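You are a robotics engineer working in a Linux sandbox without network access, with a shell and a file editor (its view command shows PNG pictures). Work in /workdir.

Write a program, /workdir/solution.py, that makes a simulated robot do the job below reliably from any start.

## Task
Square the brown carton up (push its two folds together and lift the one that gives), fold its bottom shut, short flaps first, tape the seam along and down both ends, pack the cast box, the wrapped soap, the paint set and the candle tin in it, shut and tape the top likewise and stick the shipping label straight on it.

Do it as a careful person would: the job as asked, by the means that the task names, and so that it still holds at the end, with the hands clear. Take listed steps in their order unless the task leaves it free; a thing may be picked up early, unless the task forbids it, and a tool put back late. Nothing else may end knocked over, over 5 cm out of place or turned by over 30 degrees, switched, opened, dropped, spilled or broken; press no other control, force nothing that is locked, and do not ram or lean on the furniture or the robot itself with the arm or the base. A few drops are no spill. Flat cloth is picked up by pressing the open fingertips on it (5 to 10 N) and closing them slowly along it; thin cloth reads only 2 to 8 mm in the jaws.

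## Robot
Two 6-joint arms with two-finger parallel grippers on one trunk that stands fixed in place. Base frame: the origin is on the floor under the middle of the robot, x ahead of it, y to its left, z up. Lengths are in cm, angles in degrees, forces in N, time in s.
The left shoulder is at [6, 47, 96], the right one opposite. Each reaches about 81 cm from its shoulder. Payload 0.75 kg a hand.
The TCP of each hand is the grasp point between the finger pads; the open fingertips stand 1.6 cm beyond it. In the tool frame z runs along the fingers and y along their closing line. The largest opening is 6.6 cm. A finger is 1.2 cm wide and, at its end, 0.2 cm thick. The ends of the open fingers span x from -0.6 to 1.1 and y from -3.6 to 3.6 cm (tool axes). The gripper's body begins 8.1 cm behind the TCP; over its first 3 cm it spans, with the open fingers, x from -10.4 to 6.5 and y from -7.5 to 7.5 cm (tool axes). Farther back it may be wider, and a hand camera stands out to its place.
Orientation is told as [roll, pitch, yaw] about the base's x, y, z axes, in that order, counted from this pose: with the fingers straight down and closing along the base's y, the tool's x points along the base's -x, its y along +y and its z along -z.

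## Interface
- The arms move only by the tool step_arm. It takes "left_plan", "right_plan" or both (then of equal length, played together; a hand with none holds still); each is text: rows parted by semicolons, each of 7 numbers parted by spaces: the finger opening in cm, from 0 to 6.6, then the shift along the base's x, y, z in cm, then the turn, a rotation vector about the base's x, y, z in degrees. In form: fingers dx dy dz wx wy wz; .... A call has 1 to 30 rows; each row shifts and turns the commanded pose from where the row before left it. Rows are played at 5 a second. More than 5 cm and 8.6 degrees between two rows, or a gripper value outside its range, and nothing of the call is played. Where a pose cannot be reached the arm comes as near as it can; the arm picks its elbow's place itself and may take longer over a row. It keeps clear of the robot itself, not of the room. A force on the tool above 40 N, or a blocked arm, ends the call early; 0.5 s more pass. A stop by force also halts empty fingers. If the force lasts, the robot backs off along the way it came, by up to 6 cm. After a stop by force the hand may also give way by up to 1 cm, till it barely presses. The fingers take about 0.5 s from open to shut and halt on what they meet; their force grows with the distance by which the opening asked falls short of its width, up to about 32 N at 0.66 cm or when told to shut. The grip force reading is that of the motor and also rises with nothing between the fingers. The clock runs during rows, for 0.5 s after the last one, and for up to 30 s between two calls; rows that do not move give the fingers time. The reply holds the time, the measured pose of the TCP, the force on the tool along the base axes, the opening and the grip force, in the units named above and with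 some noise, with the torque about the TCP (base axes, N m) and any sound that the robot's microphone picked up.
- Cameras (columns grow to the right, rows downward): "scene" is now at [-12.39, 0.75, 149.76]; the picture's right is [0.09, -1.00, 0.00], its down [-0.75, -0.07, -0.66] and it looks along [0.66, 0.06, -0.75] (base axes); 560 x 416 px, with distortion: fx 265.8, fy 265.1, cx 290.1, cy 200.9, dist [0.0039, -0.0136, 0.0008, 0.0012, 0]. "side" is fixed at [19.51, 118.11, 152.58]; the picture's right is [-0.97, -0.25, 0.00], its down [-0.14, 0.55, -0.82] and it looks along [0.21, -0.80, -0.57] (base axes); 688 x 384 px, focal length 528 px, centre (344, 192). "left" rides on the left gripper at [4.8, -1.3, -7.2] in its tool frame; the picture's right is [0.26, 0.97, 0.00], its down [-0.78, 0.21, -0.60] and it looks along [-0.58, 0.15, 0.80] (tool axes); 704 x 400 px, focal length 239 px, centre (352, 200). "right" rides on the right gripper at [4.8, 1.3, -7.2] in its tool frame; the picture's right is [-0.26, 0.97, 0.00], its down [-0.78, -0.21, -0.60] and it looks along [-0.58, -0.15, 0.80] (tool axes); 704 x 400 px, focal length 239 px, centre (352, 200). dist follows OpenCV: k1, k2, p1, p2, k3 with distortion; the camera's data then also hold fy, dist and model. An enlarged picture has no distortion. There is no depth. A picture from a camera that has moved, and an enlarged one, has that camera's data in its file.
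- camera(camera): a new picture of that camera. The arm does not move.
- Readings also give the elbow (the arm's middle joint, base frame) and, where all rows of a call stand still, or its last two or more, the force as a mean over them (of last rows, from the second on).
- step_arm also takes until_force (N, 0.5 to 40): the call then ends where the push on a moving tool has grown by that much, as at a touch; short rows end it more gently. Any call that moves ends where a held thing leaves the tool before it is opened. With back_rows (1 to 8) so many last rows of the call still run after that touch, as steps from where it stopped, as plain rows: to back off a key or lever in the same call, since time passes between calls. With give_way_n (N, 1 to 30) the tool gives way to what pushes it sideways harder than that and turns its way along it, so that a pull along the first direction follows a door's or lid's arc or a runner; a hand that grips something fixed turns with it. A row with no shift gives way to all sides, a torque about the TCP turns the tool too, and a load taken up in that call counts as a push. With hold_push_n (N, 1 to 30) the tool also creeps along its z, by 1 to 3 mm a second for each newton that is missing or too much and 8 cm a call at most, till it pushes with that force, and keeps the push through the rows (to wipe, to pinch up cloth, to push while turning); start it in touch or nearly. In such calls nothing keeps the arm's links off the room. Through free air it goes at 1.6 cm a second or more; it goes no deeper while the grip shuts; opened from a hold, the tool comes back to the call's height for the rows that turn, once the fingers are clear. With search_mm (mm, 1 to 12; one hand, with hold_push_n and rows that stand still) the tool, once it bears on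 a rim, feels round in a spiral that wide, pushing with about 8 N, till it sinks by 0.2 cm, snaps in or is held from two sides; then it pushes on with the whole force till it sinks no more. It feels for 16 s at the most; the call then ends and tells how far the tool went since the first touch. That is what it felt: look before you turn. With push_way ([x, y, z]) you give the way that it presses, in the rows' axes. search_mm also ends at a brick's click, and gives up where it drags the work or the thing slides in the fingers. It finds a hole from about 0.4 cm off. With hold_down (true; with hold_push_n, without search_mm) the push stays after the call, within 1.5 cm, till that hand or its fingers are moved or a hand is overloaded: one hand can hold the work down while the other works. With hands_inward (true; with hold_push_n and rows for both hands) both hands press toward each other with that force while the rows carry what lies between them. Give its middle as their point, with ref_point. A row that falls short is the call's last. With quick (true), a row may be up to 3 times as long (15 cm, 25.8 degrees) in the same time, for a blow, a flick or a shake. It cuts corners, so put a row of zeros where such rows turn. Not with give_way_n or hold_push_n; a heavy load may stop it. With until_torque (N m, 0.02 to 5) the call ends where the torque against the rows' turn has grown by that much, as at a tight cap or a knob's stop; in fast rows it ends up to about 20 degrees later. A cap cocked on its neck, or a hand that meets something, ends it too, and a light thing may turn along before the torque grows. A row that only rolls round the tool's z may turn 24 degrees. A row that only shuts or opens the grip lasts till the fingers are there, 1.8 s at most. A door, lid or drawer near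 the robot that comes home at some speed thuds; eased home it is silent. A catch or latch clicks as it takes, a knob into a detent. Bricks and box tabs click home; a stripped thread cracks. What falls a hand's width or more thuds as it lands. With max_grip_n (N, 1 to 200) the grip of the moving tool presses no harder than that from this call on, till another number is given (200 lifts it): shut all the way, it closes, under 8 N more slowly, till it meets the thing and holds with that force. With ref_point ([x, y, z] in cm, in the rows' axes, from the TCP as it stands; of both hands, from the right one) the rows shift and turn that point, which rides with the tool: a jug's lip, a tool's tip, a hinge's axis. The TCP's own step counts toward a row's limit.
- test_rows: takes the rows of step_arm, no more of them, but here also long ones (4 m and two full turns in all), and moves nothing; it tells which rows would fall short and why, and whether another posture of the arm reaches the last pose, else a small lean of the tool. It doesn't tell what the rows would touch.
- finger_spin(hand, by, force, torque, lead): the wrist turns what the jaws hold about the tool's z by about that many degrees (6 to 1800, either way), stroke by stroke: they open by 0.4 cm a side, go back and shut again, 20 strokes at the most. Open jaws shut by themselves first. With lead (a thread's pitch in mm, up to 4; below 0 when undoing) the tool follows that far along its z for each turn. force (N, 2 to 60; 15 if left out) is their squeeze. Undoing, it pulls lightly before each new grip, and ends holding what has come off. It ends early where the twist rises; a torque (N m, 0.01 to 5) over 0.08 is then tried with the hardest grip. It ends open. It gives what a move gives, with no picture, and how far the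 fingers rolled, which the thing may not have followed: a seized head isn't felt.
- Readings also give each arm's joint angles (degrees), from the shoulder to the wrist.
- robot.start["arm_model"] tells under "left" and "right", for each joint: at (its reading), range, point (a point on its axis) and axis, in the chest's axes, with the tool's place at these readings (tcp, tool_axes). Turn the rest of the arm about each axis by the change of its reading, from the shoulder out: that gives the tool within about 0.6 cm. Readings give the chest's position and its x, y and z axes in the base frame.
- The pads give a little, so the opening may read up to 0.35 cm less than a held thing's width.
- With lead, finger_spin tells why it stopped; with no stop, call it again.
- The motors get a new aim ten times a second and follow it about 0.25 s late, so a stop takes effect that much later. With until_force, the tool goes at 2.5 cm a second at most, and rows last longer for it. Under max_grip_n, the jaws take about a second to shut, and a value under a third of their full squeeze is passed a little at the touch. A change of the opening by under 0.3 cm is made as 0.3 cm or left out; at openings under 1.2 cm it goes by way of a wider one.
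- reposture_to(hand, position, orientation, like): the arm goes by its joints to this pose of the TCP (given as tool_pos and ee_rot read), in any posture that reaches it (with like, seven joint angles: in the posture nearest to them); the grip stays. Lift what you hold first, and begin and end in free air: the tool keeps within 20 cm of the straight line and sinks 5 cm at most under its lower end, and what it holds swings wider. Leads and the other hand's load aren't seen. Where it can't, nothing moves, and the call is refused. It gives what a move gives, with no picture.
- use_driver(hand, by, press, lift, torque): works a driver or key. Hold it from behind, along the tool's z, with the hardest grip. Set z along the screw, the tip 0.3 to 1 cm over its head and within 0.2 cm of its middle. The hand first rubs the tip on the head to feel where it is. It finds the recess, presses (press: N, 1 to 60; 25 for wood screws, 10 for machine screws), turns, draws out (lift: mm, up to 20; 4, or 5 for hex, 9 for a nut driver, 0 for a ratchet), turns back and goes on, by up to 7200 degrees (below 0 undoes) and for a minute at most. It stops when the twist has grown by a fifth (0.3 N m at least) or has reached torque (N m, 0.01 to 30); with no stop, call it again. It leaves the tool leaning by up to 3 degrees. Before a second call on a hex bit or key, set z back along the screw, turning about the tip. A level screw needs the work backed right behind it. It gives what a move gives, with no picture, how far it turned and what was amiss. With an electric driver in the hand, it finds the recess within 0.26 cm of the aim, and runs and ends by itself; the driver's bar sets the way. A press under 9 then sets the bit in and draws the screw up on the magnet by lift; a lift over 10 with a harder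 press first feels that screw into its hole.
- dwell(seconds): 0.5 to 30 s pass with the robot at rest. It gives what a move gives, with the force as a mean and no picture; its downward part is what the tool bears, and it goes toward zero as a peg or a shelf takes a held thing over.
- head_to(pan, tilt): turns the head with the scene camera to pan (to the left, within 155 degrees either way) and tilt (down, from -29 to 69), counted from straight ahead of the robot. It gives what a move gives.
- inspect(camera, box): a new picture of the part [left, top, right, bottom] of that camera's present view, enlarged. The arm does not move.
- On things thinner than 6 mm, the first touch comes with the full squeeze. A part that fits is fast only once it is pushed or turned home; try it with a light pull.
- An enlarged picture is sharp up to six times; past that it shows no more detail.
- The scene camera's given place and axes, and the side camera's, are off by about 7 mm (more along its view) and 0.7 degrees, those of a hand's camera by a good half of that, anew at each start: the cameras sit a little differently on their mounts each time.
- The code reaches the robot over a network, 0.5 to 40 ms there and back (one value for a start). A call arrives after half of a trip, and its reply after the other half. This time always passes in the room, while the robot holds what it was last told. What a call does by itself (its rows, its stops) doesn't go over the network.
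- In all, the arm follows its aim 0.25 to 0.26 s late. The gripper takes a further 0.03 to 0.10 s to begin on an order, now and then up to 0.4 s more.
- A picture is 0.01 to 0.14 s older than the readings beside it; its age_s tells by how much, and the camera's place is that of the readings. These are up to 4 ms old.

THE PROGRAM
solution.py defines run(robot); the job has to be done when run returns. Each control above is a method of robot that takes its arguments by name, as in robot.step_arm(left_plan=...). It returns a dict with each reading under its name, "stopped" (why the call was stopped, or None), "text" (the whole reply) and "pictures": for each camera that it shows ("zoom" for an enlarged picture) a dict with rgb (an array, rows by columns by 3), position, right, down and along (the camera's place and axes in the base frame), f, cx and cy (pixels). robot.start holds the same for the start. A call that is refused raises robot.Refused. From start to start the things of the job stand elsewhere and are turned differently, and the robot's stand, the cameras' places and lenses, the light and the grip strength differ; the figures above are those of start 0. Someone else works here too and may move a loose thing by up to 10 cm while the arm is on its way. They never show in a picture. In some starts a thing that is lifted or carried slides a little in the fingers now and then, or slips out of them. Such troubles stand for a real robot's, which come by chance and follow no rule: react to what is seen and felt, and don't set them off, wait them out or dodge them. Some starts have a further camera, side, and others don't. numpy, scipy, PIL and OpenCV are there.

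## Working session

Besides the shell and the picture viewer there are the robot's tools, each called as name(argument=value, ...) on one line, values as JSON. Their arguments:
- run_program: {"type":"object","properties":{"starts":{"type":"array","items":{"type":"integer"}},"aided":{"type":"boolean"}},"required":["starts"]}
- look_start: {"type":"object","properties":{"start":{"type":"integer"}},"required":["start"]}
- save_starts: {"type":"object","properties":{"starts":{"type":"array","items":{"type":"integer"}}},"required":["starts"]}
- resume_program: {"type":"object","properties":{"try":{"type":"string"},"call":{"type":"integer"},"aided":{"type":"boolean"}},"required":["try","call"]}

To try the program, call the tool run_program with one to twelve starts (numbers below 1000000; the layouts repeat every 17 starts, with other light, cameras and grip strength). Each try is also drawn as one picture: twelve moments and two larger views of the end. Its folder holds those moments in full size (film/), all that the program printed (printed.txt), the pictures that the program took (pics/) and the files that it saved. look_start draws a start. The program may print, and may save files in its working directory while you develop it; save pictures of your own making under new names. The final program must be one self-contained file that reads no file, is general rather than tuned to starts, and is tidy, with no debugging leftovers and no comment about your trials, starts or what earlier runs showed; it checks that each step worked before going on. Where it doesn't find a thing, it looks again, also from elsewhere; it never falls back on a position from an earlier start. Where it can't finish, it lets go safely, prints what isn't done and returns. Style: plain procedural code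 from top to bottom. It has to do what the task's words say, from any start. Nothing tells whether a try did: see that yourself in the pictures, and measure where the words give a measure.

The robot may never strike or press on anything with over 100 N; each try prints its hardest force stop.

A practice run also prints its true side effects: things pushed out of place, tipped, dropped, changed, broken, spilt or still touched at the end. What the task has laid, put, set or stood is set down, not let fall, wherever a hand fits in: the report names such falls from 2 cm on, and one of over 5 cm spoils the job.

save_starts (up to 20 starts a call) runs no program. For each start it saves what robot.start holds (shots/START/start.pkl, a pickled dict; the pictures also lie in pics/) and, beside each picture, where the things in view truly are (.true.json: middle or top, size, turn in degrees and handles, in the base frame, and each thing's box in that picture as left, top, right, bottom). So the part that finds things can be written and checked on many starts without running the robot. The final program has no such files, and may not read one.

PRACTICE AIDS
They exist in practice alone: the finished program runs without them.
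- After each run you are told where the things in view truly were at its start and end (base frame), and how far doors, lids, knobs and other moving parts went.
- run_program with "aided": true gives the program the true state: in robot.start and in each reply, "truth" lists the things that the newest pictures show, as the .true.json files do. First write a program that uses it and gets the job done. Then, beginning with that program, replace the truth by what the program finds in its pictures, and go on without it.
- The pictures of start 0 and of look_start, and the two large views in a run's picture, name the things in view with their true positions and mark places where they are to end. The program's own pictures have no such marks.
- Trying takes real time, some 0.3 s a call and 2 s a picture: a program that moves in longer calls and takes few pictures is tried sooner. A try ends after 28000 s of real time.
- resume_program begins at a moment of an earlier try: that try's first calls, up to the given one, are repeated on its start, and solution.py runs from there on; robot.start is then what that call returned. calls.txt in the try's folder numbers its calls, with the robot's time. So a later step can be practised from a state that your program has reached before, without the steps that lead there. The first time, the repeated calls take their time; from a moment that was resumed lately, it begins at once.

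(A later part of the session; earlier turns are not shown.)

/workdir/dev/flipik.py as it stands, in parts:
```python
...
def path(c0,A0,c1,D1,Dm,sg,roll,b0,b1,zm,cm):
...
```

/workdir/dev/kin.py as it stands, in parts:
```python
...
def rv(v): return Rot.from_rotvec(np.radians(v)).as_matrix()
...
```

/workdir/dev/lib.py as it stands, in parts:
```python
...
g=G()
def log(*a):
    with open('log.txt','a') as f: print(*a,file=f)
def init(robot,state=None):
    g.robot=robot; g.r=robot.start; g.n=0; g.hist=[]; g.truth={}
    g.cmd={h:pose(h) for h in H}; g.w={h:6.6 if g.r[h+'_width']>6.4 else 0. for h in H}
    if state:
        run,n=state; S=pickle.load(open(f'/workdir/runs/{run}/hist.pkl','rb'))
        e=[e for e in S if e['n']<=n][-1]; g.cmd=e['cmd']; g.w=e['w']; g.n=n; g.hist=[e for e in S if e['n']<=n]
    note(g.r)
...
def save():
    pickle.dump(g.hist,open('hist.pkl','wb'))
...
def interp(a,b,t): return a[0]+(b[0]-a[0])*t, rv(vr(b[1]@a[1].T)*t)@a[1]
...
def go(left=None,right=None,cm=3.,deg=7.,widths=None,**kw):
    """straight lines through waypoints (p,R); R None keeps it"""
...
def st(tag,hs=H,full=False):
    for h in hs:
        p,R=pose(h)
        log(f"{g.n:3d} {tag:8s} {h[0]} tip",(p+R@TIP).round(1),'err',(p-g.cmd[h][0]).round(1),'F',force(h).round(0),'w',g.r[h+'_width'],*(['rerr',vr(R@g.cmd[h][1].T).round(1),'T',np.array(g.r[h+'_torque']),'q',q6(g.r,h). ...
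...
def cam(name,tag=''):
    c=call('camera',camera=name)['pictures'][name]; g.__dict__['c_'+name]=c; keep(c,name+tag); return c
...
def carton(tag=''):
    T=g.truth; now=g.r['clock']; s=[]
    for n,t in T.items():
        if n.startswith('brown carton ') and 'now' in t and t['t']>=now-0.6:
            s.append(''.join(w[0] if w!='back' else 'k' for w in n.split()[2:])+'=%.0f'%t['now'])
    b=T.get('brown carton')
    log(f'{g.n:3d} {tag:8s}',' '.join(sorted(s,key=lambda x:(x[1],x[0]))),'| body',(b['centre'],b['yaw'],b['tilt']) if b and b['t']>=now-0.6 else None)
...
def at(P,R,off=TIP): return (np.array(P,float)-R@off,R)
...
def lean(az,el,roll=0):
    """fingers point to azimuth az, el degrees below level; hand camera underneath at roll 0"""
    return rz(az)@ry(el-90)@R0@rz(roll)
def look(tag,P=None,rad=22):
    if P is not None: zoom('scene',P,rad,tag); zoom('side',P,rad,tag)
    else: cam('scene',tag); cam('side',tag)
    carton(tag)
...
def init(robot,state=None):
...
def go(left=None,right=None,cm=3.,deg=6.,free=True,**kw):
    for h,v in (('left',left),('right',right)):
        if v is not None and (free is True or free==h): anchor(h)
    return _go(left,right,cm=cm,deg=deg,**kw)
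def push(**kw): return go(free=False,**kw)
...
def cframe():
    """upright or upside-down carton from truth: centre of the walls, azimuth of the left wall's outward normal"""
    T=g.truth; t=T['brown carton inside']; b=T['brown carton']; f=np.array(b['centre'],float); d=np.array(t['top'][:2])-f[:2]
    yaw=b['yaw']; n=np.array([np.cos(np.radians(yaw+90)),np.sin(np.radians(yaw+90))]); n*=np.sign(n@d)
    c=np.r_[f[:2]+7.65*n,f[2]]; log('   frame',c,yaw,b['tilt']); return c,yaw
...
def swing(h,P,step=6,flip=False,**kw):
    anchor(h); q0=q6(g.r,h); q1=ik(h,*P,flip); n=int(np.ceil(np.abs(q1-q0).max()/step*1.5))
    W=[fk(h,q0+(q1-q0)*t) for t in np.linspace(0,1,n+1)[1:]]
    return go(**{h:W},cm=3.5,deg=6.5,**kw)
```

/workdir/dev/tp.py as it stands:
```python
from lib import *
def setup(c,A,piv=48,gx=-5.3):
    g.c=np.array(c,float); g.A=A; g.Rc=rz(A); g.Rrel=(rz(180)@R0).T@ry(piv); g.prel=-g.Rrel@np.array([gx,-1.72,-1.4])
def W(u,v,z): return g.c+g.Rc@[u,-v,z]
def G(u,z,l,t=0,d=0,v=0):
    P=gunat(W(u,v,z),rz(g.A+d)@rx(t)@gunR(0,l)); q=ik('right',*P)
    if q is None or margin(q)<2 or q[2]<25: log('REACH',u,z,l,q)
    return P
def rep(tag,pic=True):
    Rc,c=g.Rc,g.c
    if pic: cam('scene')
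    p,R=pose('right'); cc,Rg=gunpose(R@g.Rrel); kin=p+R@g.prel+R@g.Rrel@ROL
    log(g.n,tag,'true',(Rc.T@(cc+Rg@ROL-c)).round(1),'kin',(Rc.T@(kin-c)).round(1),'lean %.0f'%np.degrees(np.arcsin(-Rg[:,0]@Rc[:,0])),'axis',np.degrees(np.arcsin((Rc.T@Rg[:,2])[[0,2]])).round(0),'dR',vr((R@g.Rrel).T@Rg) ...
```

View /workdir/start0/pics/000_scene.png

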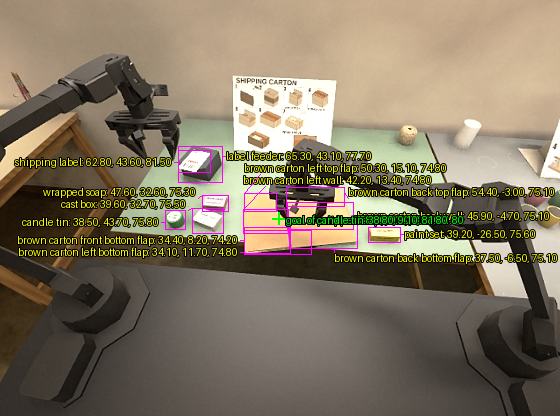

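View /workdir/v/layouts.png

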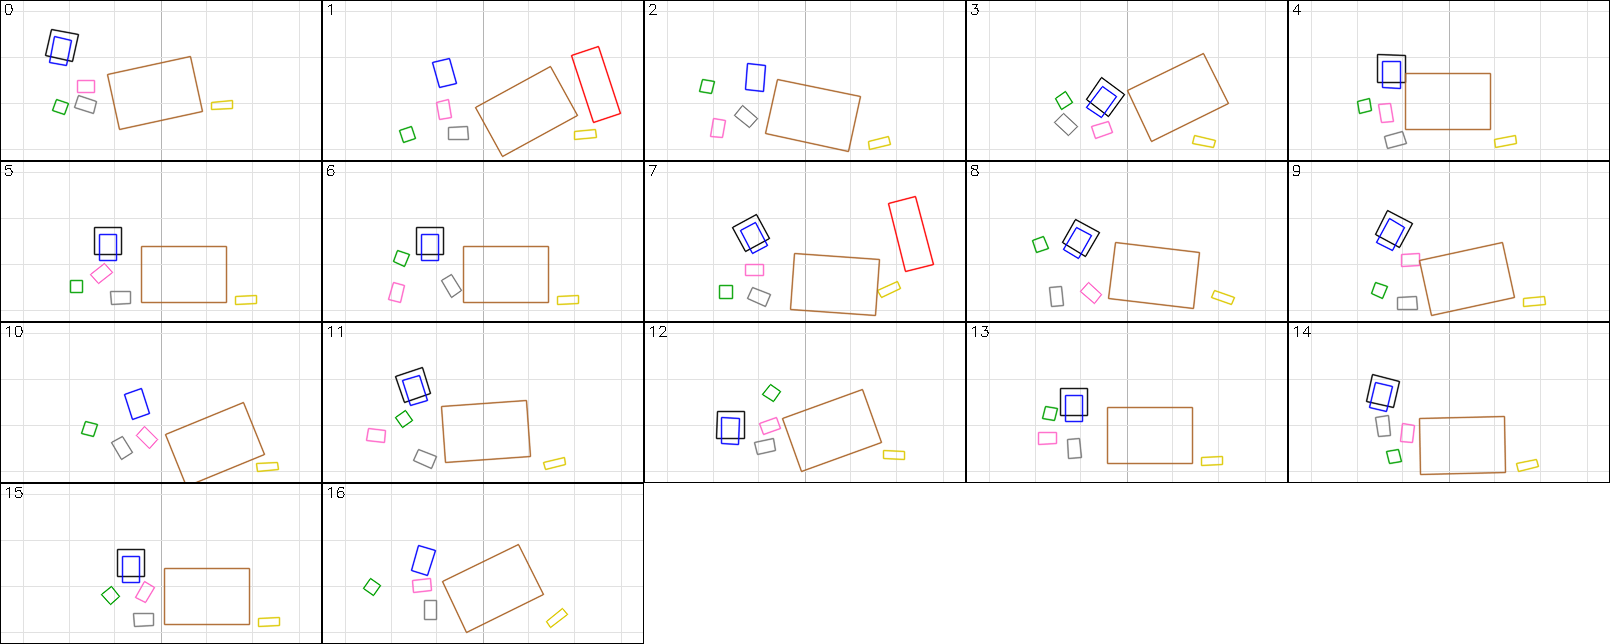

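```bash
cd /workdir; for r in 034 039 042 045 050 051 052 053 054; do echo "=== $r"; cat runs/${r}_*/solution.py | grep -v '^import\|^from\|^$\|^def run\|try: main\|finally: save'; done
```

```text
=== 034
    init(robot,('025_start11',139))
def main():
    go(right=([40,-40,95],R0)); cam('scene'); thing('red tape gun')
    t=g.truth['red tape gun']; O=np.array(t['centre']); O[2]=74; Rg=rz(t['yaw']); R=Rg@rz(186)@R0
    P=O+Rg@[-5.0,-1.72,0]+[0.7,0,0]; log(ik('right',P+[0,0,12],R))
    go(right=[(P+[0,0,16],rz(t['yaw']-90)@R0),(P+[0,0,14],R)]); cam('right','Z'); go(right=(P+[0,0,2.0],R),cm=1); st('dn',['right'],1)
    zoom('side',P+[3,0,8],16,'a')
    grip('right',0,2,max_grip_n=200); by('right',[0,0,24],cm=1.5); g.Rrel=R.T@Rg@ry(40); gun('held'); log(vr(R.T@Rg@g.Rrel.T))
    zoom('side',P+[3,0,22],20,'b'); zoom('scene',P+[3,0,22],20,'b'); cam('right','Z')
=== 039
    init(robot,('034_start11',152))
def main():
    c=np.array([37.7,-8.7,0]); A=158; Rc=rz(A); W=lambda u,v,z:c+Rc@[u,-v,z]   # v to the left
    g.Rrel=(rz(180)@R0).T@ry(48); g.prel=-g.Rrel@np.array([-5.3,-1.72,-1.4])
    def G(u,z,l,t=0,d=0,v=0):
        P=gunat(W(u,v,z),rz(A+d)@rx(t)@gunR(0,l)); q=ik('right',*P)
        if q is None or margin(q)<2 or q[2]<25: log('REACH',u,z,l,q)
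        return P
    def rep(tag,pic=True):
        if pic: cam('scene')
        p,R=pose('right'); cc,Rg=gunpose(R@g.Rrel); kin=p+R@g.prel+R@g.Rrel@ROL
        log(g.n,tag,'true',(Rc.T@(cc+Rg@ROL-c)).round(1),'kin',(Rc.T@(kin-c)).round(1),'lean %.0f'%np.degrees(np.arcsin(-Rg[:,0]@Rc[:,0])),'axis',np.degrees(np.arcsin((Rc.T@Rg[:,2])[[0,2]])).round(0),'dR',vr((R@g.Rrel).T@Rg).round(0),'T',(Rc.T@g.r['right_torque']).round(2),'w',g.r['right_width'])
    go(right=([38,-42,104],pose('right')[1])); swing('right',([38,-42,106],lean(20,80))); swing('right',G(-16,93,0)); rep('up')
    go(right=G(-14.5,86.5,-10),cm=1.5); rep('pre')
    push(right=G(-8.5,86.5,-10),cm=0.6); rep('in')
    push(right=G(-8.5,90,-10),cm=0.5); rep('rise')
    push(right=[G(-10,91.5,-10,-3),G(-11,92.6,-8,-8),G(-10,92.5,0,-12)],cm=0.5); rep('cor')
    push(right=[G(-8,91.6,5,-12)],cm=0.5); rep('top')
    push(right=[G(-4,91.6,10,-12)],cm=0.5); rep('top')
    by('left',[0,0,4],cm=1); go(left=at(W(4,14,98),lean(A+110,42)),widths=dict(left=6.6))
    push(right=[G(8.5,91.6,32,-12)],cm=0.8,deg=3); rep('roll')
    go(left=at(W(-3,5.3,94),lean(A+90,45)),cm=1.5); push(left=at(W(-3,5.3,90),lean(A+90,45)),cm=0.7)
    push(right=[G(11,92,45,-10,5),G(12.5,92,55,-6,10)],cm=0.5,deg=3); rep('corner')
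    push(right=[G(13,90,62,-2,15)],cm=0.5,deg=3); rep('corner')
    push(right=[G(10.5,90,65,0,15)],cm=0.4,deg=3); rep('in')
    for z in (88.5,87):
        push(right=[G(10.5,z,65,0,15)],cm=0.4,deg=3); rep('dn')
    push(right=[G(14,87,62,0,15),G(15,91,50,0,10)],cm=0.7,deg=3); rep('cut')
    push(right=[G(15,96,40)],cm=0.7,deg=3); rep('cut')
    go(right=[G(12,99,20),G(-3,99,0,0,0,-14)]); look('c',W(5,0,89),14)
=== 042
    init(robot,('039_start11',177))
def main():
    setup([37.7,-8.7,0],158); cam('right','Z')
    push(right=[G(13.5,92,75,5,10,2)],cm=0.5,deg=3); rep('corner'); cam('right','Z')
    for u in (11,9.5,8):
        push(right=[G(u,92,75,5,10,2.5)],cm=0.4,deg=3); rep('in')
    cam('right','Z')
    for z in (91,90,89):
        push(right=[G(8,z,75,5,10,2.7)],cm=0.4,deg=3); rep('dn')
    push(right=[G(14,89,72,0,10,2),G(15,92,50,0,10)],cm=0.7,deg=3); rep('cut')
    push(right=[G(15,97,40)],cm=0.7,deg=3); rep('cut'); cam('right','Z')
    go(right=[G(12,99,20),G(-3,99,0,0,0,-14)]); look('c',W(5,0,89),14)
=== 045
    init(robot,('042_start11',203))
def main():
    e=[e for e in g.hist if e['n']==144][-1]; P,R=[e for e in g.hist if e['n']==147][-1]['cmd']['right']
    by('left',[0,0,6],cm=1.5)
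    swing('right',([38,-42,106],lean(20,80))); swing('right',([38,-42,104],R)); gun('sw')
    go(right=(P+[0,0,16],R)); gun('16')
    for z in (12,8,4,1,0.2):
        push(right=(P+[0,0,z],R),cm=1); gun('dn')
    grip('right',6.6,2); by('right',[0,0,12],cm=1.5); cam('scene'); thing('red tape gun')
    go(right=[(P+[0,0,16],rz(-90)@R0),([35,-40,100],R0)][:0]+[(P+[0,0,18],R)]); swing('right',([35,-40,100],lean(60,60,180)))
    cam('scene'); c,yaw=cframe(); A=yaw+180; c=c[:2]; c1=np.array([37,-8]); A1=160
    def hand(h,phi,d=7.65,up=0,beta=40):
        t=phi/180; a=A+(A1-A)*t; n=rz(a-90)@[1,0,0]; s=1 if h=='left' else -1
        R=rv(-n*phi)@lean(a+90*s,beta*np.cos(np.radians(phi)),180)
        P=np.r_[c+(c1-c)*t,85.6-5.4*t+up+11*np.sin(np.radians(phi))**0.6]+s*n*d
        return at(P,R)
    both=lambda *a,**k:{h:hand(h,*a,**k) for h in H}
    swing('left',hand('left',0,13,16)); swing('right',hand('right',0,13,16))
    go(**both(0,11)); look('a',np.r_[c,86]); go(**both(0,8.5),cm=1); st('8.5')
    for d in (7.7,7.2,6.7):
        push(**both(0,d),cm=0.4); st('in'); 
    cam('scene'); carton()
    p0=0
    for p1 in (5,45,90,135,175,180):
        S=[both(p,6.7) for p in np.linspace(p0,p1,9)[1:]]; p0=p1
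        push(**{h:[s[h] for s in S] for h in H},cm=1.5,deg=5); st('p%d'%p1); look('f',np.r_[c,88]) if p1 in (90,180) else (cam('scene'),carton())
    push(**both(180,6.7,-0.6),cm=0.3); st('dn'); push(**both(180,10,-0.4),cm=0.6); go(**both(180,13,14)); look('e',np.r_[c,84]); cframe()
=== 050
    init(robot,('045_start11',234))
DG=34.6
def main():
    go(left=(pose('left')[0]+[0,3,14],None),right=(pose('right')[0]+[0,-3,14],None))
    g.w=dict(left=6.6,right=6.6)
    cam('scene'); c0,yaw=cframe(); c0=c0[:2]; A0=yaw+180
    ax=rz(-DG)@[1,0,0]; Z=84.3
    def both(c,z,A,ph,d,el):
        o={}
        for h,s in (('left',1),('right',-1)):
            M=rz(A)@rv(ax*ph); e=3.3+d; E=el if s>0 else min(el,45)
            o[h]=at(np.r_[c,z]+M@[s*(11.3-e*.707),-s*(7.85-e*.707),0],M@lean(45+90*s,E,0))
        return o
    def s2(tag):
        cam('scene'); b=g.truth['brown carton']; n=tip('left')-tip('right'); L=np.linalg.norm(n); n/=L
        log(g.n,tag,'L %.1f'%L,'F',*['%.0f'%(force(h)@n) for h in H],b['centre'],b['yaw'],b['tilt'],q6(g.r,'left').round(0))
    def seq(S,**k): push(**{h:[s[h] for s in S] for h in H},**k)
    for h in H: swing(h,both(c0,100,A0,0,-3,60)[h])
    go(**both(c0,Z,A0,0,-2,60),cm=2); D=1.5
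    push(**both(c0,Z,A0,0,D,60),cm=0.5); s2('in')
    cm=np.array([38,-8.]); Am=85+DG
    seq([both(c0,87,A0,0,D,60)]+[both(c0+(cm-c0)*t,87+8*t,A0+(Am-A0)*t,0,D,60-45*t**3) for t in np.linspace(0,1,11)[1:]],cm=1.5,deg=5); s2('up')
    for p in (90,180):
        seq([both(cm,95,Am,ph,D,15*np.cos(np.radians(ph))) for ph in np.linspace(p-90,p,13)[1:]],cm=1.5,deg=6); s2('p%d'%p)
    seq([both(cm,90,Am,180,D,-48),both(cm,74+91.4-Z+0.5,Am,180,D,-48)],cm=1,deg=4); s2('dn'); look('d',np.r_[cm,84],20)
    seq([both(cm,74+91.4-Z-0.3,Am,180,D,-48)],cm=0.4); s2('dn')
    seq([both(cm,74+91.4-Z,Am,180,-2,-48)],cm=0.6); go(**both(cm,98,Am,180,-5,-48)); s2('out'); look('e',np.r_[cm,84],20); cframe()
=== 051
    init(robot,('050_start11',260))
def main():
    c=np.array([38.68,-7.91,0]); A=223; setup(c,A)
    log(g.truth['brown carton left top flap'])
    RP=lean(A+180,90)
    swing('right',at(W(0,-7.65,99),RP),widths=dict(right=3.5)); swing('left',at(W(0,4,99),lean(A+90,60)),widths=dict(left=0))
    go(right=at(W(0,-7.65,87.5),RP),cm=1); grip('right',0,2); st('g',['right'],1)
    RL=lean(A+90,60)
    def arc(t,r=5.5): return at(W(0,7.65+r*np.sin(np.radians(t)),83.75+r*np.cos(np.radians(t))),RL)
    go(left=at(W(0,4,89),RL),cm=1.5); cam('scene'); carton()
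    t0=0
    for T in (40,80,100,120):
        push(left=[arc(t) for t in range(t0,T+1,10)],cm=0.8); t0=T; st('t%d'%T,['left']); carton()
    look('s',W(0,0,84),18)
    go(left=at(W(0,18,81),RL),cm=1); go(left=at(W(0,20,96),RL)); cam('scene'); carton()
    grip('right',3.5,2); by('right',[0,0,8]); go(right=([30,-38,102],None)); look('e',W(0,0,84),18); cframe()
    for n in ('cast box','wrapped soap','candle tin'):
        t=g.truth[n]; P=np.array(t['centre']); P[2]=t['foot_top_z'][1]; best=None
        for az in (t['yaw'],t['yaw']+180):
            R=lean(az,74,180); q=ik('left',*at(P,R)); log(n,az,q.round(0))
            if best is None or abs(q[5])<best[0]: best=abs(q[5]),R
        R=best[1]
        swing('left',at(P+[0,0,12],R),widths=dict(left=6.6)); cam('left',n[:4]+'H')
        go(left=at(P+[0,0,1.2],R),cm=1.5); cam('left',n[:4]+'H'); zoom('side',P,8,'H'); st('hov',['left']); by('left',[0,0,14])
=== 052
    init(robot,('051_start11',282))
def main():
    c=np.array([38.48,-7.41,0]); A=222; setup(c,A)
    cam('scene')
    for n,h,u,base in (('cast box','left',-3.2,75.3),('wrapped soap','left',3.2,75.3),('candle tin','left',3.2,77.9),('paint set','right',-3.0,78.3)):
        t=g.truth[n]; P=np.array(t['centre']); P[2]=t['foot_top_z'][1]; Ht=P[2]-74; best=None; el=74 if h=='left' else 86
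        for az in (t['yaw'],t['yaw']+180):
            R=lean(az,el,180); q=ik(h,*at(P,R))
            if best is None or abs(q[5])<best[0]: best=abs(q[5]),R
        R=best[1]; RD=lean(A+90,el,180); gz=Ht-1.8
        swing(h,at(P+[0,0,12],R),widths={h:6.6}); go(**{h:at(P+[0,0,1.2],R)},cm=2)
        go(**{h:at(P+[0,0,-1.8],R)},cm=0.5,until_force=14); st('dn',[h]); grip(h,0,2,max_grip_n=15)
        by(h,[0,0,22],cm=2.5); swing(h,at(W(0,0.5,96),RD)); cam(h,'H'); st('ov',[h],1)
        go(**{h:[at(W(0,0.5,base+gz+(4 if base<76 else 4.5 if h=='right' else 1.5)),RD),at(W(u,0.5,base+gz+(4 if base<76 else 4.5 if h=='right' else 1.5)),RD)]},cm=1.5)
        go(**{h:at(W(u,0.5,base+gz),RD)},cm=0.6); st('set',[h]); cam(h,'H'); thing(n); carton(); zoom('scene',W(0,0,82),16)
        grip(h,min(6.6,g.r[h+'_width']+1.2),2,max_grip_n=200); by(h,[0,0,4],cm=1); go(**{h:at(W(0,0.5,98),RD)},cm=2); cam(h); thing(n); carton()
        if n=='candle tin': go(left=([30,28,104],None))
    go(right=([30,-30,104],None)); look('e',W(0,0,84),18); cframe()
=== 053
    init(robot,('052_start11',352))
def main():
    c=np.array([37.78,-8.01,0]); A=222; setup(c,A); c1=np.array([35.5,-3,0]); A1=157
    swing('left',([30,30,104],lean(-20,80)),widths=dict(left=0))
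    swing('right',at(W(0,-7.65,99),lean(A+180,90)),widths=dict(right=3.5))
    go(right=at(W(0,-7.65,86.5),lean(A+180,90)),cm=1); grip('right',0,2); S=[]
    for t in np.linspace(0.05,1,20):
        setup(c+(c1-c)*t,A+(A1-A)*t); S.append(at(W(0,-7.65,86.6),lean(g.A+180,90)))
    push(right=S,cm=1,deg=4); grip('right',3.5,2); by('right',[0,0,12]); cam('scene'); carton()
    c,yaw=cframe(); c[2]=0; A=yaw%180; h=83.4
    if A<100: c,A=c1,A1
    setup(c,A); IN=np.array([0.25,3.5,1.6])
    RR=lean(A-90,76); RL=lambda r:lean(A+180,48,r)
    def arc(t,r=5.0): return 11.1-r*np.sin(np.radians(t)),h+r*np.cos(np.radians(t))+0.3
    def both(t): u,z=arc(t); return dict(left=at(W(u,-4.6,z),RL(-30),IN),right=at(W(-u-0.8,0,z),RR))
    swing('right',at(W(-14,0,96),RR),widths=dict(right=0)); swing('left',at(W(16,-4.6,98),RL(-30),IN),widths=dict(left=6.6))
    go(**both(-45),cm=1.5); st('pre',full=True); look('a',W(0,0,88),20)
    S=[both(t) for t in range(-40,96,10)]+[both(97)]; push(**{k:[s[k] for s in S] for k in H},cm=0.8); st('f'); look('b',W(0,0,88),20)
    u,z=arc(97)
    for v,r in ((-2.5,-37),(0.3,-45)):
        push(left=at(W(u,v,z),RL(r),IN),cm=0.7); st('v',['left']); carton()
    look('c',W(0,0,88),20)
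    RS=lean(A-90,45)
    def larc(t,r=6.):
        s,k=np.sin(np.radians(t)),np.cos(np.radians(t)); o=0.2+0.85*abs(np.sin(np.radians(t-45)))
        return 7.65-r*s+o*k,h+0.35+r*k+o*s
    def side(t,u=-5): v,z=larc(t); return at(W(u,-v,z),RS)
    push(right=at(W(-7,0,h+10),RR),cm=1.5); cam('scene'); carton('rel')
    go(right=[at(W(-7,-10,h+10),RS),side(20)],widths=dict(right=6.6)); push(right=[side(35),side(50)],cm=0.7); cam('scene'); carton('side')
    P,R=g.cmd['left']; push(left=[(P+g.Rc@[4,0,2],R),(P+g.Rc@[10,0,7],R)],cm=1); look('d',W(0,0,88),20)
    push(right=[side(t,-5+(t-50)/11) for t in range(60,106,9)],cm=0.7); st('105',['right']); cam('scene'); carton()
    w=3.2; RH=lean(A+180,55)
    go(left=[at(W(14,8,h+11),RH),at(W(7.5,19,h+8),RH),at(W(7.5,19,h+1.5),RH)],widths=dict(left=w))
    def hold(t):
        r=np.interp(t,[-40,-10],[7.2,6]); s,k=np.sin(np.radians(t)),np.cos(np.radians(t)); o=np.interp(t,[-70,0,45,110],[1,0.8,0.2,1])
        return at(W(7.5,7.65-r*s+o*k+w/2*np.interp(t,[0,40],[1,-1]),h+0.35+r*k+o*s),RH)
    t0=-80
    for T in (-40,0,50,80,110):
        push(left=[hold(t) for t in range(t0+10,T+1,10)],cm=0.8); t0=T; st('t%d'%T,['left']); cam('scene'); carton()
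    go(right=at(W(0,-8,h+8),RS),cm=1); look('e',W(0,0,88),20); cframe()
=== 054
    init(robot,('053_start11',361))
def main():
    c1=np.array([35.5,-3,0]); A1=157
    c,yaw=cframe(); c[2]=0; A=yaw%180; h=83.4
    if A<100: c,A=c1,A1
    setup(c,A); IN=np.array([0.25,3.5,1.6])
    RR=lean(A-90,82,180); RL=lambda r:lean(A+180,48,r)
    def arc(t,r=5.0): return 11.1-r*np.sin(np.radians(t)),h+r*np.cos(np.radians(t))+0.3
    def both(t): u,z=arc(t); return dict(left=at(W(u,-4.6,z),RL(-30),IN),right=at(W(-u-0.8,0,z),RR))
    swing('right',at(W(-14,0,96),RR),widths=dict(right=0)); swing('left',at(W(16,-4.6,98),RL(-30),IN),widths=dict(left=6.6))
    go(**both(-45),cm=1.5); st('pre',full=True); look('a',W(0,0,88),20)
    S=[both(t) for t in range(-40,96,10)]+[both(102)]; push(**{k:[s[k] for s in S] for k in H},cm=0.8); st('f'); look('b',W(0,0,88),20)
    u,z=arc(100)
    for v,r in ((-2.5,-37),(0.3,-45)):
        push(left=at(W(u,v,z),RL(r),IN),cm=0.7); st('v',['left']); carton()
    look('c',W(0,0,88),20)
    if g.truth['brown carton front top flap']['now']<20 and g.r['clock']>600: return
    RS=lean(A-90,45)
    def larc(t,r=6.):
        s,k=np.sin(np.radians(t)),np.cos(np.radians(t)); o=0.2+0.85*abs(np.sin(np.radians(t-45)))
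        return 7.65-r*s+o*k,h+0.35+r*k+o*s
    def side(t,u=-5): v,z=larc(t); return at(W(u,-v,z),RS)
    push(right=at(W(-7,0,h+10),RR),cm=1.5); cam('scene'); carton('rel')
    swing('right',at(W(-7,-10,h+10),RS),widths=dict(right=6.6)); go(right=side(20)); push(right=[side(35),side(50)],cm=0.7); cam('scene'); carton('side')
    P,R=g.cmd['left']; push(left=[(P+g.Rc@[4,0,2],R),(P+g.Rc@[10,0,7],R)],cm=1); look('d',W(0,0,88),20)
    push(right=[side(t,-5+(t-50)/11) for t in range(60,106,9)],cm=0.7); st('105',['right']); cam('scene'); carton()
    w=3.2; RH=lean(A+180,55)
    go(left=[at(W(14,8,h+11),RH),at(W(7.5,19,h+8),RH),at(W(7.5,19,h+1.5),RH)],widths=dict(left=w))
    def hold(t):
        r=np.interp(t,[-40,-10],[7.2,6]); s,k=np.sin(np.radians(t)),np.cos(np.radians(t)); o=np.interp(t,[-70,0,45,110],[1,0.8,0.2,1])
        return at(W(7.5,7.65-r*s+o*k+w/2*np.interp(t,[0,40],[1,-1]),h+0.35+r*k+o*s),RH)
    t0=-80
    for T in (-40,0,50,80,110):
        push(left=[hold(t) for t in range(t0+10,T+1,10)],cm=0.8); t0=T; st('t%d'%T,['left']); cam('scene'); carton()
    go(right=at(W(0,-8,h+8),RS),cm=1); look('e',W(0,0,88),20); cframe()
```

```bash
cd /workdir
cat > /tmp/a.py <<'E'
import sys; sys.path.insert(0,'/workdir/dev')
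from tp import *
IN=np.array([0.25,0,1.6])
for A in (150,160):
  for c in ([35.5,-3.5,0],[33,-6,0],[38,-8,0]):
    setup(c,A)
    for u in (7,-7):
      for rl in (90,-90):
        for ln in (10,):
            R=rv(g.Rc[:,1]*ln*np.sign(u))@lean(A+90,50,rl)
            q=ik('left',*at(W(u,-4,85.7),R)); print(A,c,u,rl,'D405 u',(-R[:,0]@g.Rc[:,0]).round(1),None if q is None else q.round(0))
E
python3 /tmp/a.py
```

```text
150 [35.5, -3.5, 0] 7 90 D405 u 1.0 [ 55.  30.  94.  53.  41. 165.]
150 [35.5, -3.5, 0] 7 -90 D405 u -1.0 [ 55.  31.  93.  52.  42. -15.]
150 [35.5, -3.5, 0] -7 90 D405 u 1.0 None
150 [35.5, -3.5, 0] -7 -90 D405 u -1.0 None
150 [33, -6, 0] 7 90 D405 u 1.0 [ 60.  31.  92.  52.  39. 169.]
150 [33, -6, 0] 7 -90 D405 u -1.0 [ 59.  32.  91.  51.  40. -10.]
150 [33, -6, 0] -7 90 D405 u 1.0 None
150 [33, -6, 0] -7 -90 D405 u -1.0 None
150 [38, -8, 0] 7 90 D405 u 1.0 [ 56.  39.  79.  47.  46. 173.]
150 [38, -8, 0] 7 -90 D405 u -1.0 [56. 39. 77. 46. 46. -6.]
150 [38, -8, 0] -7 90 D405 u 1.0 None
150 [38, -8, 0] -7 -90 D405 u -1.0 None
160 [35.5, -3.5, 0] 7 90 D405 u 1.0 [ 58.  29.  96.  52.  32. 175.]
160 [35.5, -3.5, 0] 7 -90 D405 u -1.0 [58. 30. 95. 52. 33. -5.]
160 [35.5, -3.5, 0] -7 90 D405 u 1.0 None
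160 [35.5, -3.5, 0] -7 -90 D405 u -1.0 None
160 [33, -6, 0] 7 90 D405 u 1.0 [  63.   31.   93.   49.   30. -179.]
160 [33, -6, 0] 7 -90 D405 u -1.0 [62. 31. 92. 49. 31.  1.]
160 [33, -6, 0] -7 90 D405 u 1.0 None
160 [33, -6, 0] -7 -90 D405 u -1.0 None
160 [38, -8, 0] 7 90 D405 u 1.0 [  59.   38.   80.   44.   37. -176.]
160 [38, -8, 0] 7 -90 D405 u -1.0 [58. 38. 79. 44. 38.  5.]
160 [38, -8, 0] -7 90 D405 u 1.0 None
160 [38, -8, 0] -7 -90 D405 u -1.0 None
```

```bash
cd /workdir; cat > solution.py <<'E'
import sys; sys.path.insert(0,'/workdir/dev')
from tp import *
def run(robot):
    init(robot,('053_start11',361))
    try: main()
    finally: save()
def main():
    c=np.array([35.53,-3.47,0]); A=155; h=83.4
    setup(c,A); IN=np.array([0.25,3.4,1.6]); U=g.Rc[:,0]
    RR=lean(A-90,82,180); RL=lambda t:rv(U*t)@lean(A+180,58)
    log(RL(40)[:,2],RL(40)@IN,W(0,1,0)-W(0,0,0))
    def arc(t,r=5.0): return 11.1-r*np.sin(np.radians(t)),h+r*np.cos(np.radians(t))+0.3
    def both(t): u,z=arc(t); return dict(left=at(W(u,-4.6,z),RL(10),IN),right=at(W(-u-0.8,0,z),RR))
    swing('right',at(W(-14,0,96),RR),widths=dict(right=0)); swing('left',at(W(16,-4.6,98),RL(10),IN),widths=dict(left=6.6))
    go(**both(-45),cm=1.5)
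    S=[both(t) for t in range(-40,96,10)]+[both(100)]; push(**{k:[s[k] for s in S] for k in H},cm=0.8); st('f'); look('b',W(0,0,88),20)
    u,z=arc(98)
    for v,r in ((-4.6,28),(-3,40),(0.5,42)):
        push(left=at(W(u,v,z),RL(r),IN),cm=0.7); st('v',['left']); carton()
    look('c',W(0,0,88),20)
    RS=lean(A-90,45)
    def larc(t,r=6.):
        s,k=np.sin(np.radians(t)),np.cos(np.radians(t)); o=0.2+0.85*abs(np.sin(np.radians(t-45)))
        return 7.65-r*s+o*k,h+0.35+r*k+o*s
    def side(t,u=-5): v,z=larc(t); return at(W(u,-v,z),RS)
    push(right=at(W(-7,0,h+10),RR),cm=1.5); cam('scene'); carton('rel')
    swing('right',at(W(-7,-10,h+10),RS),widths=dict(right=6.6)); go(right=side(20)); push(right=[side(35),side(50)],cm=0.7); cam('scene'); carton('side')
    P,R=g.cmd['left']; push(left=[(P+g.Rc@[2,0,3],R),(P+g.Rc@[6,-3,9],R)],cm=1); look('d',W(0,0,88),20)
    push(right=[side(t,-5+(t-50)/11) for t in range(60,106,9)],cm=0.7); st('105',['right']); cam('scene'); carton()
    w=3.2; RH=lean(A+180,55)
    go(left=[at(W(14,8,h+11),RH),at(W(7.5,19,h+8),RH),at(W(7.5,19,h+1.5),RH)],widths=dict(left=w))
    def hold(t):
        r=np.interp(t,[-40,-10],[7.2,6]); s,k=np.sin(np.radians(t)),np.cos(np.radians(t)); o=np.interp(t,[-70,0,45,110],[1,0.8,0.2,1])
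        return at(W(7.5,7.65-r*s+o*k+w/2*np.interp(t,[0,40],[1,-1]),h+0.35+r*k+o*s),RH)
    t0=-80
    for T in (-40,0,50,80,110):
        push(left=[hold(t) for t in range(t0+10,T+1,10)],cm=0.8); t0=T; st('t%d'%T,['left']); cam('scene'); carton()
    go(right=at(W(0,-8,h+8),RS),cm=1); look('e',W(0,0,88),20); cframe()
E
python3 - <<'E'
import sys; sys.path.insert(0,'/workdir/dev')
from tp import *
setup([0,0,0],155); U=g.Rc[:,0]
for t in (40,-40):
    R=rv(U*t)@lean(335,58); print(t,'z',R[:,2],'y',R[:,1],'v',W(0,1,0))
E
python3 dev/dry.py
```

```text
40 z [ 0.25 -0.72 -0.65] y [ 0.32  0.69 -0.64] v [0.42 0.91 0.  ]
-40 z [ 0.71  0.27 -0.65] y [0.32 0.69 0.64] v [0.42 0.91 0.  ]
BAD 0 left [27.5 -4.8 87.1] [ 67.  26. 105.  49.   2.   5.]
BAD 0 left [27.7 -4.3 87.2] [ 66.  26. 107. 127.   4. -72.]
dry ok
```

```bash
cd /workdir; sed -i 's/lean(A+180,58)/lean(A+180,76)/' solution.py; python3 dev/dry.py
```

```text
dry ok
```

resume_program(try="053_start11", call=361, aided=true)

```text
start 11: the program ran to its end; ended at 660 s after 38 calls; force stops 3, the hardest at 40 N; side effects: order carton back top is still touched; picture: runs/055_start11/film.png
truly, at the start (base frame, cm): brown carton middle [36.7, 6.3, 74.2], turned -86.0 degrees; cast box middle [25.5, 25.1, 75.5], turned -113.0 degrees; brown carton inside top [32.5, 6.0, 81.8], turned -86.0 degrees; wrapped soap middle [35.7, 46.4, 75.3], turned -97.0 degrees; paint set middle [23.5, -31.2, 75.6], turned -77.0 degrees; candle tin middle [42.9, 34.3, 75.8], turned 36.0 degrees; shipping label middle [55.2, 29.6, 81.5], turned -72.0 degrees; brown carton back bottom flap middle [29.2, -9.3, 75.1], turned to 0.0 degrees (shut 90.0, open 0.0); brown carton front bottom flap middle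 [28.1, 5.6, 74.2], turned to 0.0 degrees (shut 90.0, open 0.0); brown carton left bottom flap middle [28.2, 9.2, 74.8], turned to 0.0 degrees (shut 90.0, open 0.0); brown carton back wall middle [37.8, -8.6, 75.1], turned to 178.0 degrees (shut 90.0, open 0.0); brown carton left wall middle [36.4, 9.8, 74.8], turned to 2.0 degrees (shut 90.0, open 0.0); brown carton right bottom flap middle [29.9, -12.8, 74.4], turned to -0.0 degrees (shut 90.0, open 0.0); brown carton right wall middle [38.1, -12.2, 74.4], turned to 2.0 degrees (shut 90.0, open 0.0); label feeder middle [57.6, 30.4, 77.7], turned -72.0 degrees; brown carton left top flap middle [44.6, 10.5, 74.8], turned to 0.0 degrees (shut 90.0, open 0.0)
truly, at the end (base frame, cm): brown carton middle [39.4, -10.5, 79.0], turned 166.0 degrees; cast box middle [24.8, 27.5, 75.5], turned -108.0 degrees; wrapped soap middle [38.9, -2.1, 75.9], turned -107.0 degrees; paint set middle [23.5, -31.2, 75.6], turned -77.0 degrees; candle tin middle [41.9, -8.1, 77.2], turned -113.0 degrees; shipping label middle [55.2, 29.6, 81.5], turned -72.0 degrees; brown carton right top flap middle [33.5, -1.0, 85.6], turned to 55.4 degrees (shut 90.0, open 0.0); brown carton front top flap middle [39.4, -10.4, 87.6], turned to 1.5 degrees (shut 90.0, open 0.0); brown carton back top flap middle [43.2, 4.6, 87.6], turned to -2.0 degrees (shut 90.0, open 0.0); brown carton right wall middle [30.4, -0.2, 79.0], turned to 89.8 degrees (shut 90.0, open 0.0); brown carton back wall middle [43.2, 4.4, 79.0], turned to 90.2 degrees (shut 90.0, open 0.0); brown carton right bottom flap middle [34.1, -1.2, 74.6], turned to 89.9 degrees (shut 90.0, open 0.0); brown carton left top flap middle [49.1, -5.0, 85.7], turned to 53.1 degrees (shut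 90.0, open 0.0); brown carton front bottom flap middle [40.3, -6.8, 74.2], turned to 90.2 degrees (shut 90.0, open 0.0); brown carton left bottom flap middle [48.4, -4.8, 74.6], turned to 89.9 degrees (shut 90.0, open 0.0); brown carton left wall middle [52.1, -5.8, 79.0], turned to 89.8 degrees (shut 90.0, open 0.0)
truly, parts that move: brown carton back bottom flap turns from 90 (shut) to 0 (open) degrees: 0 at the start, 0 to 90.6 on the way, 90.1 at the end; brown carton front bottom flap turns from 90 (shut) to 0 (open) degrees: 0 at the start, 0 to 90.7 on the way, 90.2 at the end; brown carton left bottom flap turns from 90 (shut) to 0 (open) degrees: 0 at the start, 0 to 95.3 on the way, 89.9 at the end; brown carton back wall turns from 90 (shut) to 0 (open) degrees: 178 at the start, 90.2 to 178 on the way, 90.2 at the end; brown carton left wall turns from 90 (shut) to 0 (open) degrees: 2 at the start, 2 to 89.8 on the way, 89.8 at the end; brown carton right bottom flap turns from 90 (shut) to 0 (open) degrees: -0 at the start, -0 to 94.6 on the way, 89.9 at the end; brown carton right wall turns from 90 (shut) to 0 (open) degrees: 2 at the start, 2 to 89.8 on the way, 89.8 at the end; brown carton left top flap turns from 90 (shut) to 0 (open) degrees: 0 at the start, -1.3 to 94.8 on the way, 53.1 at the end
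```

```bash
cd /workdir; ./show 4 400 Z
```

```text
runs/055_start11
[-0.04 -0.67 -0.74] [ 0.79  1.36 -3.42] [0.42 0.91 0.  ]
365 f        l tip [26.2 -8.2 84. ] err [-0.3 -0.1  0.6] F [ 1. -5.  6.] w 6.54
365 f        r tip [41.8 -6.8 83.3] err [-0.1 -0.4  0.5] F [ 1. -0.  6.] w 0.0
368 b        fbf=91 lbf=95 rbf=94 ftf=0 ltf=93 rtf=96 kw=90 lw=90 rw=90 | body ([32.3, -10.3, 79.0], 155.0, 90)
369 v        l tip [26.4 -7.6 84.3] err [-0.3  0.2 -0.3] F [ 2. -8.  1.] w 6.58
369          fbf=91 lbf=95 rbf=93 ftf=0 ltf=94 rtf=100 kw=90 lw=90 rw=90 | body ([32.3, -10.3, 79.0], 155.0, 90)
370 v        l tip [26.7 -6.1 85.2] err [-0.9 -0.2 -0. ] F [ 0. -8.  1.] w 6.61
370          fbf=91 lbf=95 rbf=93 ftf=10 ltf=94 rtf=96 kw=90 lw=90 rw=90 | body ([32.2, -9.7, 79.0], 152.0, 90)
371 v        l tip [28.4 -2.9 85.5] err [-0.7 -0.2  0.2] F [-0. -8. -0.] w 6.61
371          fbf=91 lbf=95 rbf=93 ftf=12 ltf=95 rtf=93 kw=90 lw=90 rw=90 | body ([32.8, -7.2, 79.0], 141.0, 90)
373 c        fbf=91 lbf=95 rbf=93 ftf=12 ltf=95 rtf=93 kw=90 lw=90 rw=90 | body ([32.8, -7.2, 79.0], 141.0, 90)
375 rel      fbf=90 kbf=90 rbf=92 ftf=9 ltf=75 rtf=92 kw=90 lw=90 rw=90 | body ([33.2, -6.8, 79.0], 140.0, 90)
380 side     fbf=90 lbf=95 rbf=90 ftf=4 ltf=59 rtf=90 kw=90 lw=90 rw=90 | body ([34.4, -5.7, 79.0], 146.0, 90)
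383 d        fbf=90 kbf=90 lbf=95 ftf=3 ltf=54 rtf=56 kw=90 lw=90 rw=90 | body ([34.5, -5.6, 79.0], 147.0, 90)
384 105      r tip [34.7 -5.1 83.1] err [-0.2 -0.1  0. ] F [1. 0. 2.] w 6.61
385          fbf=90 kbf=90 lbf=95 rbf=90 ftf=2 ltf=53 rtf=56 lw=90 rw=90 | body ([35.4, -5.4, 79.0], 150.0, 90)
387 t-40     l tip [35.2 13.1 89.2] err [0.3 0.2 0.6] F [ 2.  4. -2.] w 3.25
388          fbf=90 kbf=90 rbf=90 ftf=2 ktf=-32 ltf=53 rtf=56 kw=90 rw=90 | body ([39.3, -7.0, 79.0], 160.0, 90)
389 t0       l tip [33.2  9.2 90. ] err [0.2 0.4 0.3] F [-2. 10. -1.] w 3.25
390          fbf=90 kbf=90 rbf=90 ftf=2 ktf=4 ltf=53 rtf=56 kw=90 rw=90 | body ([39.4, -6.9, 79.0], 161.0, 90)
   ! 391 stopped in row 10 (left hand): the force on the tool passed its limit at 40 N (t 
391 t50      l tip [33.2  6.2 90.5] err [0. 0. 0.] F [ 3. -2.  1.] w 3.71
392          fbf=90 kbf=90 rbf=90 ftf=1 ktf=4 ltf=53 rtf=56 kw=90 rw=90 | body ([40.9, -6.3, 78.8], 169.0, 76)
   ! 393 stopped in row 7 (left hand): the force on the tool passed its limit at 40 N (th 
393 t80      l tip [33.7  5.3 90.5] err [0. 0. 0.] F [ 2. -2.  2.] w 3.67
394          fbf=90 kbf=90 rbf=90 ftf=1 ktf=4 ltf=53 rtf=56 kw=90 rw=90 | body ([41.5, -7.1, 78.8], 169.0, 76)
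   ! 395 stopped in row 8 (left hand): the force on the tool passed its limit at 40 N (th 
395 t110     l tip [34.   4.9 89.4] err [0. 0. 0.] F [ 1. -0.  1.] w 3.64
396          fbf=90 kbf=90 rbf=90 ftf=1 ktf=4 ltf=53 rtf=56 kw=90 rw=90 | body ([42.2, -8.1, 78.9], 172.0, 81)
399 e        fbf=90 kbf=90 rbf=90 ftf=2 ktf=-2 ltf=53 rtf=55 kw=90 rw=90 | body ([39.4, -10.5, 79.0], 166.0, 90)
   frame [41.25 -3.08 79.  ] 166.0 90
399 660.0 s inspect
13:09
```

View /workdir/v/a.png

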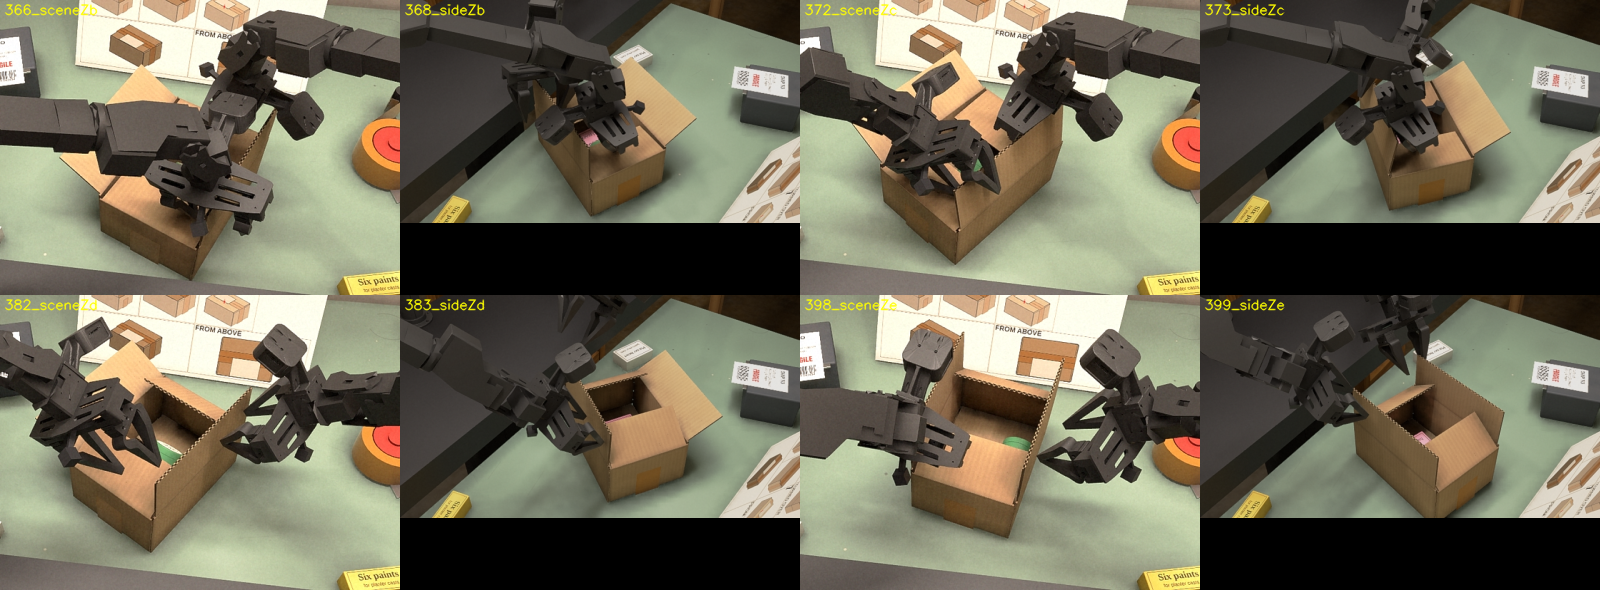

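```bash
cd /workdir
cat > solution.py <<'E'
import sys; sys.path.insert(0,'/workdir/dev')
from tp import *
def run(robot):
    init(robot,('053_start11',361))
    try: main()
    finally: save()
def main():
    c=np.array([35.53,-3.47,0]); A=155; h=83.4
    setup(c,A)
    RR=lean(A-90,82,180); RL=lean(A+90,76)
    def arc(t,r=5.0): return 11.1-r*np.sin(np.radians(t)),h+r*np.cos(np.radians(t))+0.3
    def both(t): u,z=arc(t); return dict(left=at(W(u+1.5,1,z),rv(g.Rc[:,1]*12)@RL),right=at(W(-u-0.8,0,z),RR))
    swing('right',at(W(-14,0,96),RR),widths=dict(right=0)); swing('left',at(W(16,1,98),RL),widths=dict(left=0))
    go(**both(-45),cm=1.5)
    S=[both(t) for t in range(-40,96,10)]+[both(108)]; push(**{k:[s[k] for s in S] for k in H},cm=0.8); st('f'); cam('scene'); carton()
    push(left=at(W(9,1,96),RL),right=at(W(-8,0,96),RR),cm=1.5); cam('scene'); carton('rel')
    RS=lean(A-90,25); RB=lean(A+90,32)
    swing('right',at(W(-3,-16,98),RS),widths=dict(right=6.6)); go(left=at(W(0,-5.5,92),RB))
    for z in (86,84,83,82,81):
        push(left=at(W(0,-5.5,z),RB),cm=0.7); st('z',['left']); carton()
        if z in (86,82): look('b',W(0,0,86),16)
    push(left=at(W(0,-7.4,81),RB),cm=0.7); cam('scene'); carton()
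    def larc(t,r=6.):
        s,k=np.sin(np.radians(t)),np.cos(np.radians(t)); o=0.2+0.85*abs(np.sin(np.radians(t-25)))
        return 7.65-r*s+o*k,h+0.35+r*k+o*s
    def side(t,u=0): v,z=larc(t); return at(W(u,-v,z),lean(A-90,np.interp(t,[40,70],[25,45])))
    go(right=side(-25)); push(right=[side(t) for t in range(-20,41,10)],cm=0.7); st('side'); look('c',W(0,0,86),16)
    push(left=[at(W(0,-2,81.5),RB),at(W(0,2,85),RB),at(W(0,8,95),RB)],cm=1); look('d',W(0,0,86),16)
    push(right=[side(t) for t in range(50,106,11)],cm=0.7); st('105',['right']); cam('scene'); carton()
    w=3.2; RH=lean(A+180,55)
    go(left=[at(W(7.5,19,h+10),lean(A+150,60)),at(W(7.5,19,h+1.5),RH)],widths=dict(left=w))
    def hold(t):
        r=np.interp(t,[-40,-10],[7.2,6]); s,k=np.sin(np.radians(t)),np.cos(np.radians(t)); o=np.interp(t,[-70,0,45,110],[1,0.8,0.2,1])
        return at(W(7.5,7.65-r*s+o*k+w/2*np.interp(t,[0,40],[1,-1]),h+0.35+r*k+o*s),RH)
    t0=-80
    for T in (-40,0,50,80,110):
        r=push(left=[hold(t) for t in range(t0+10,T+1,10)],cm=0.8); t0=T; st('t%d'%T,['left']); cam('scene'); carton()
        if r['stopped']: return
    go(right=at(W(0,-8,h+8),lean(A-90,45)),cm=1); look('e',W(0,0,88),20); cframe()
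E
python3 dev/dry.py
```

```text
dry ok
```

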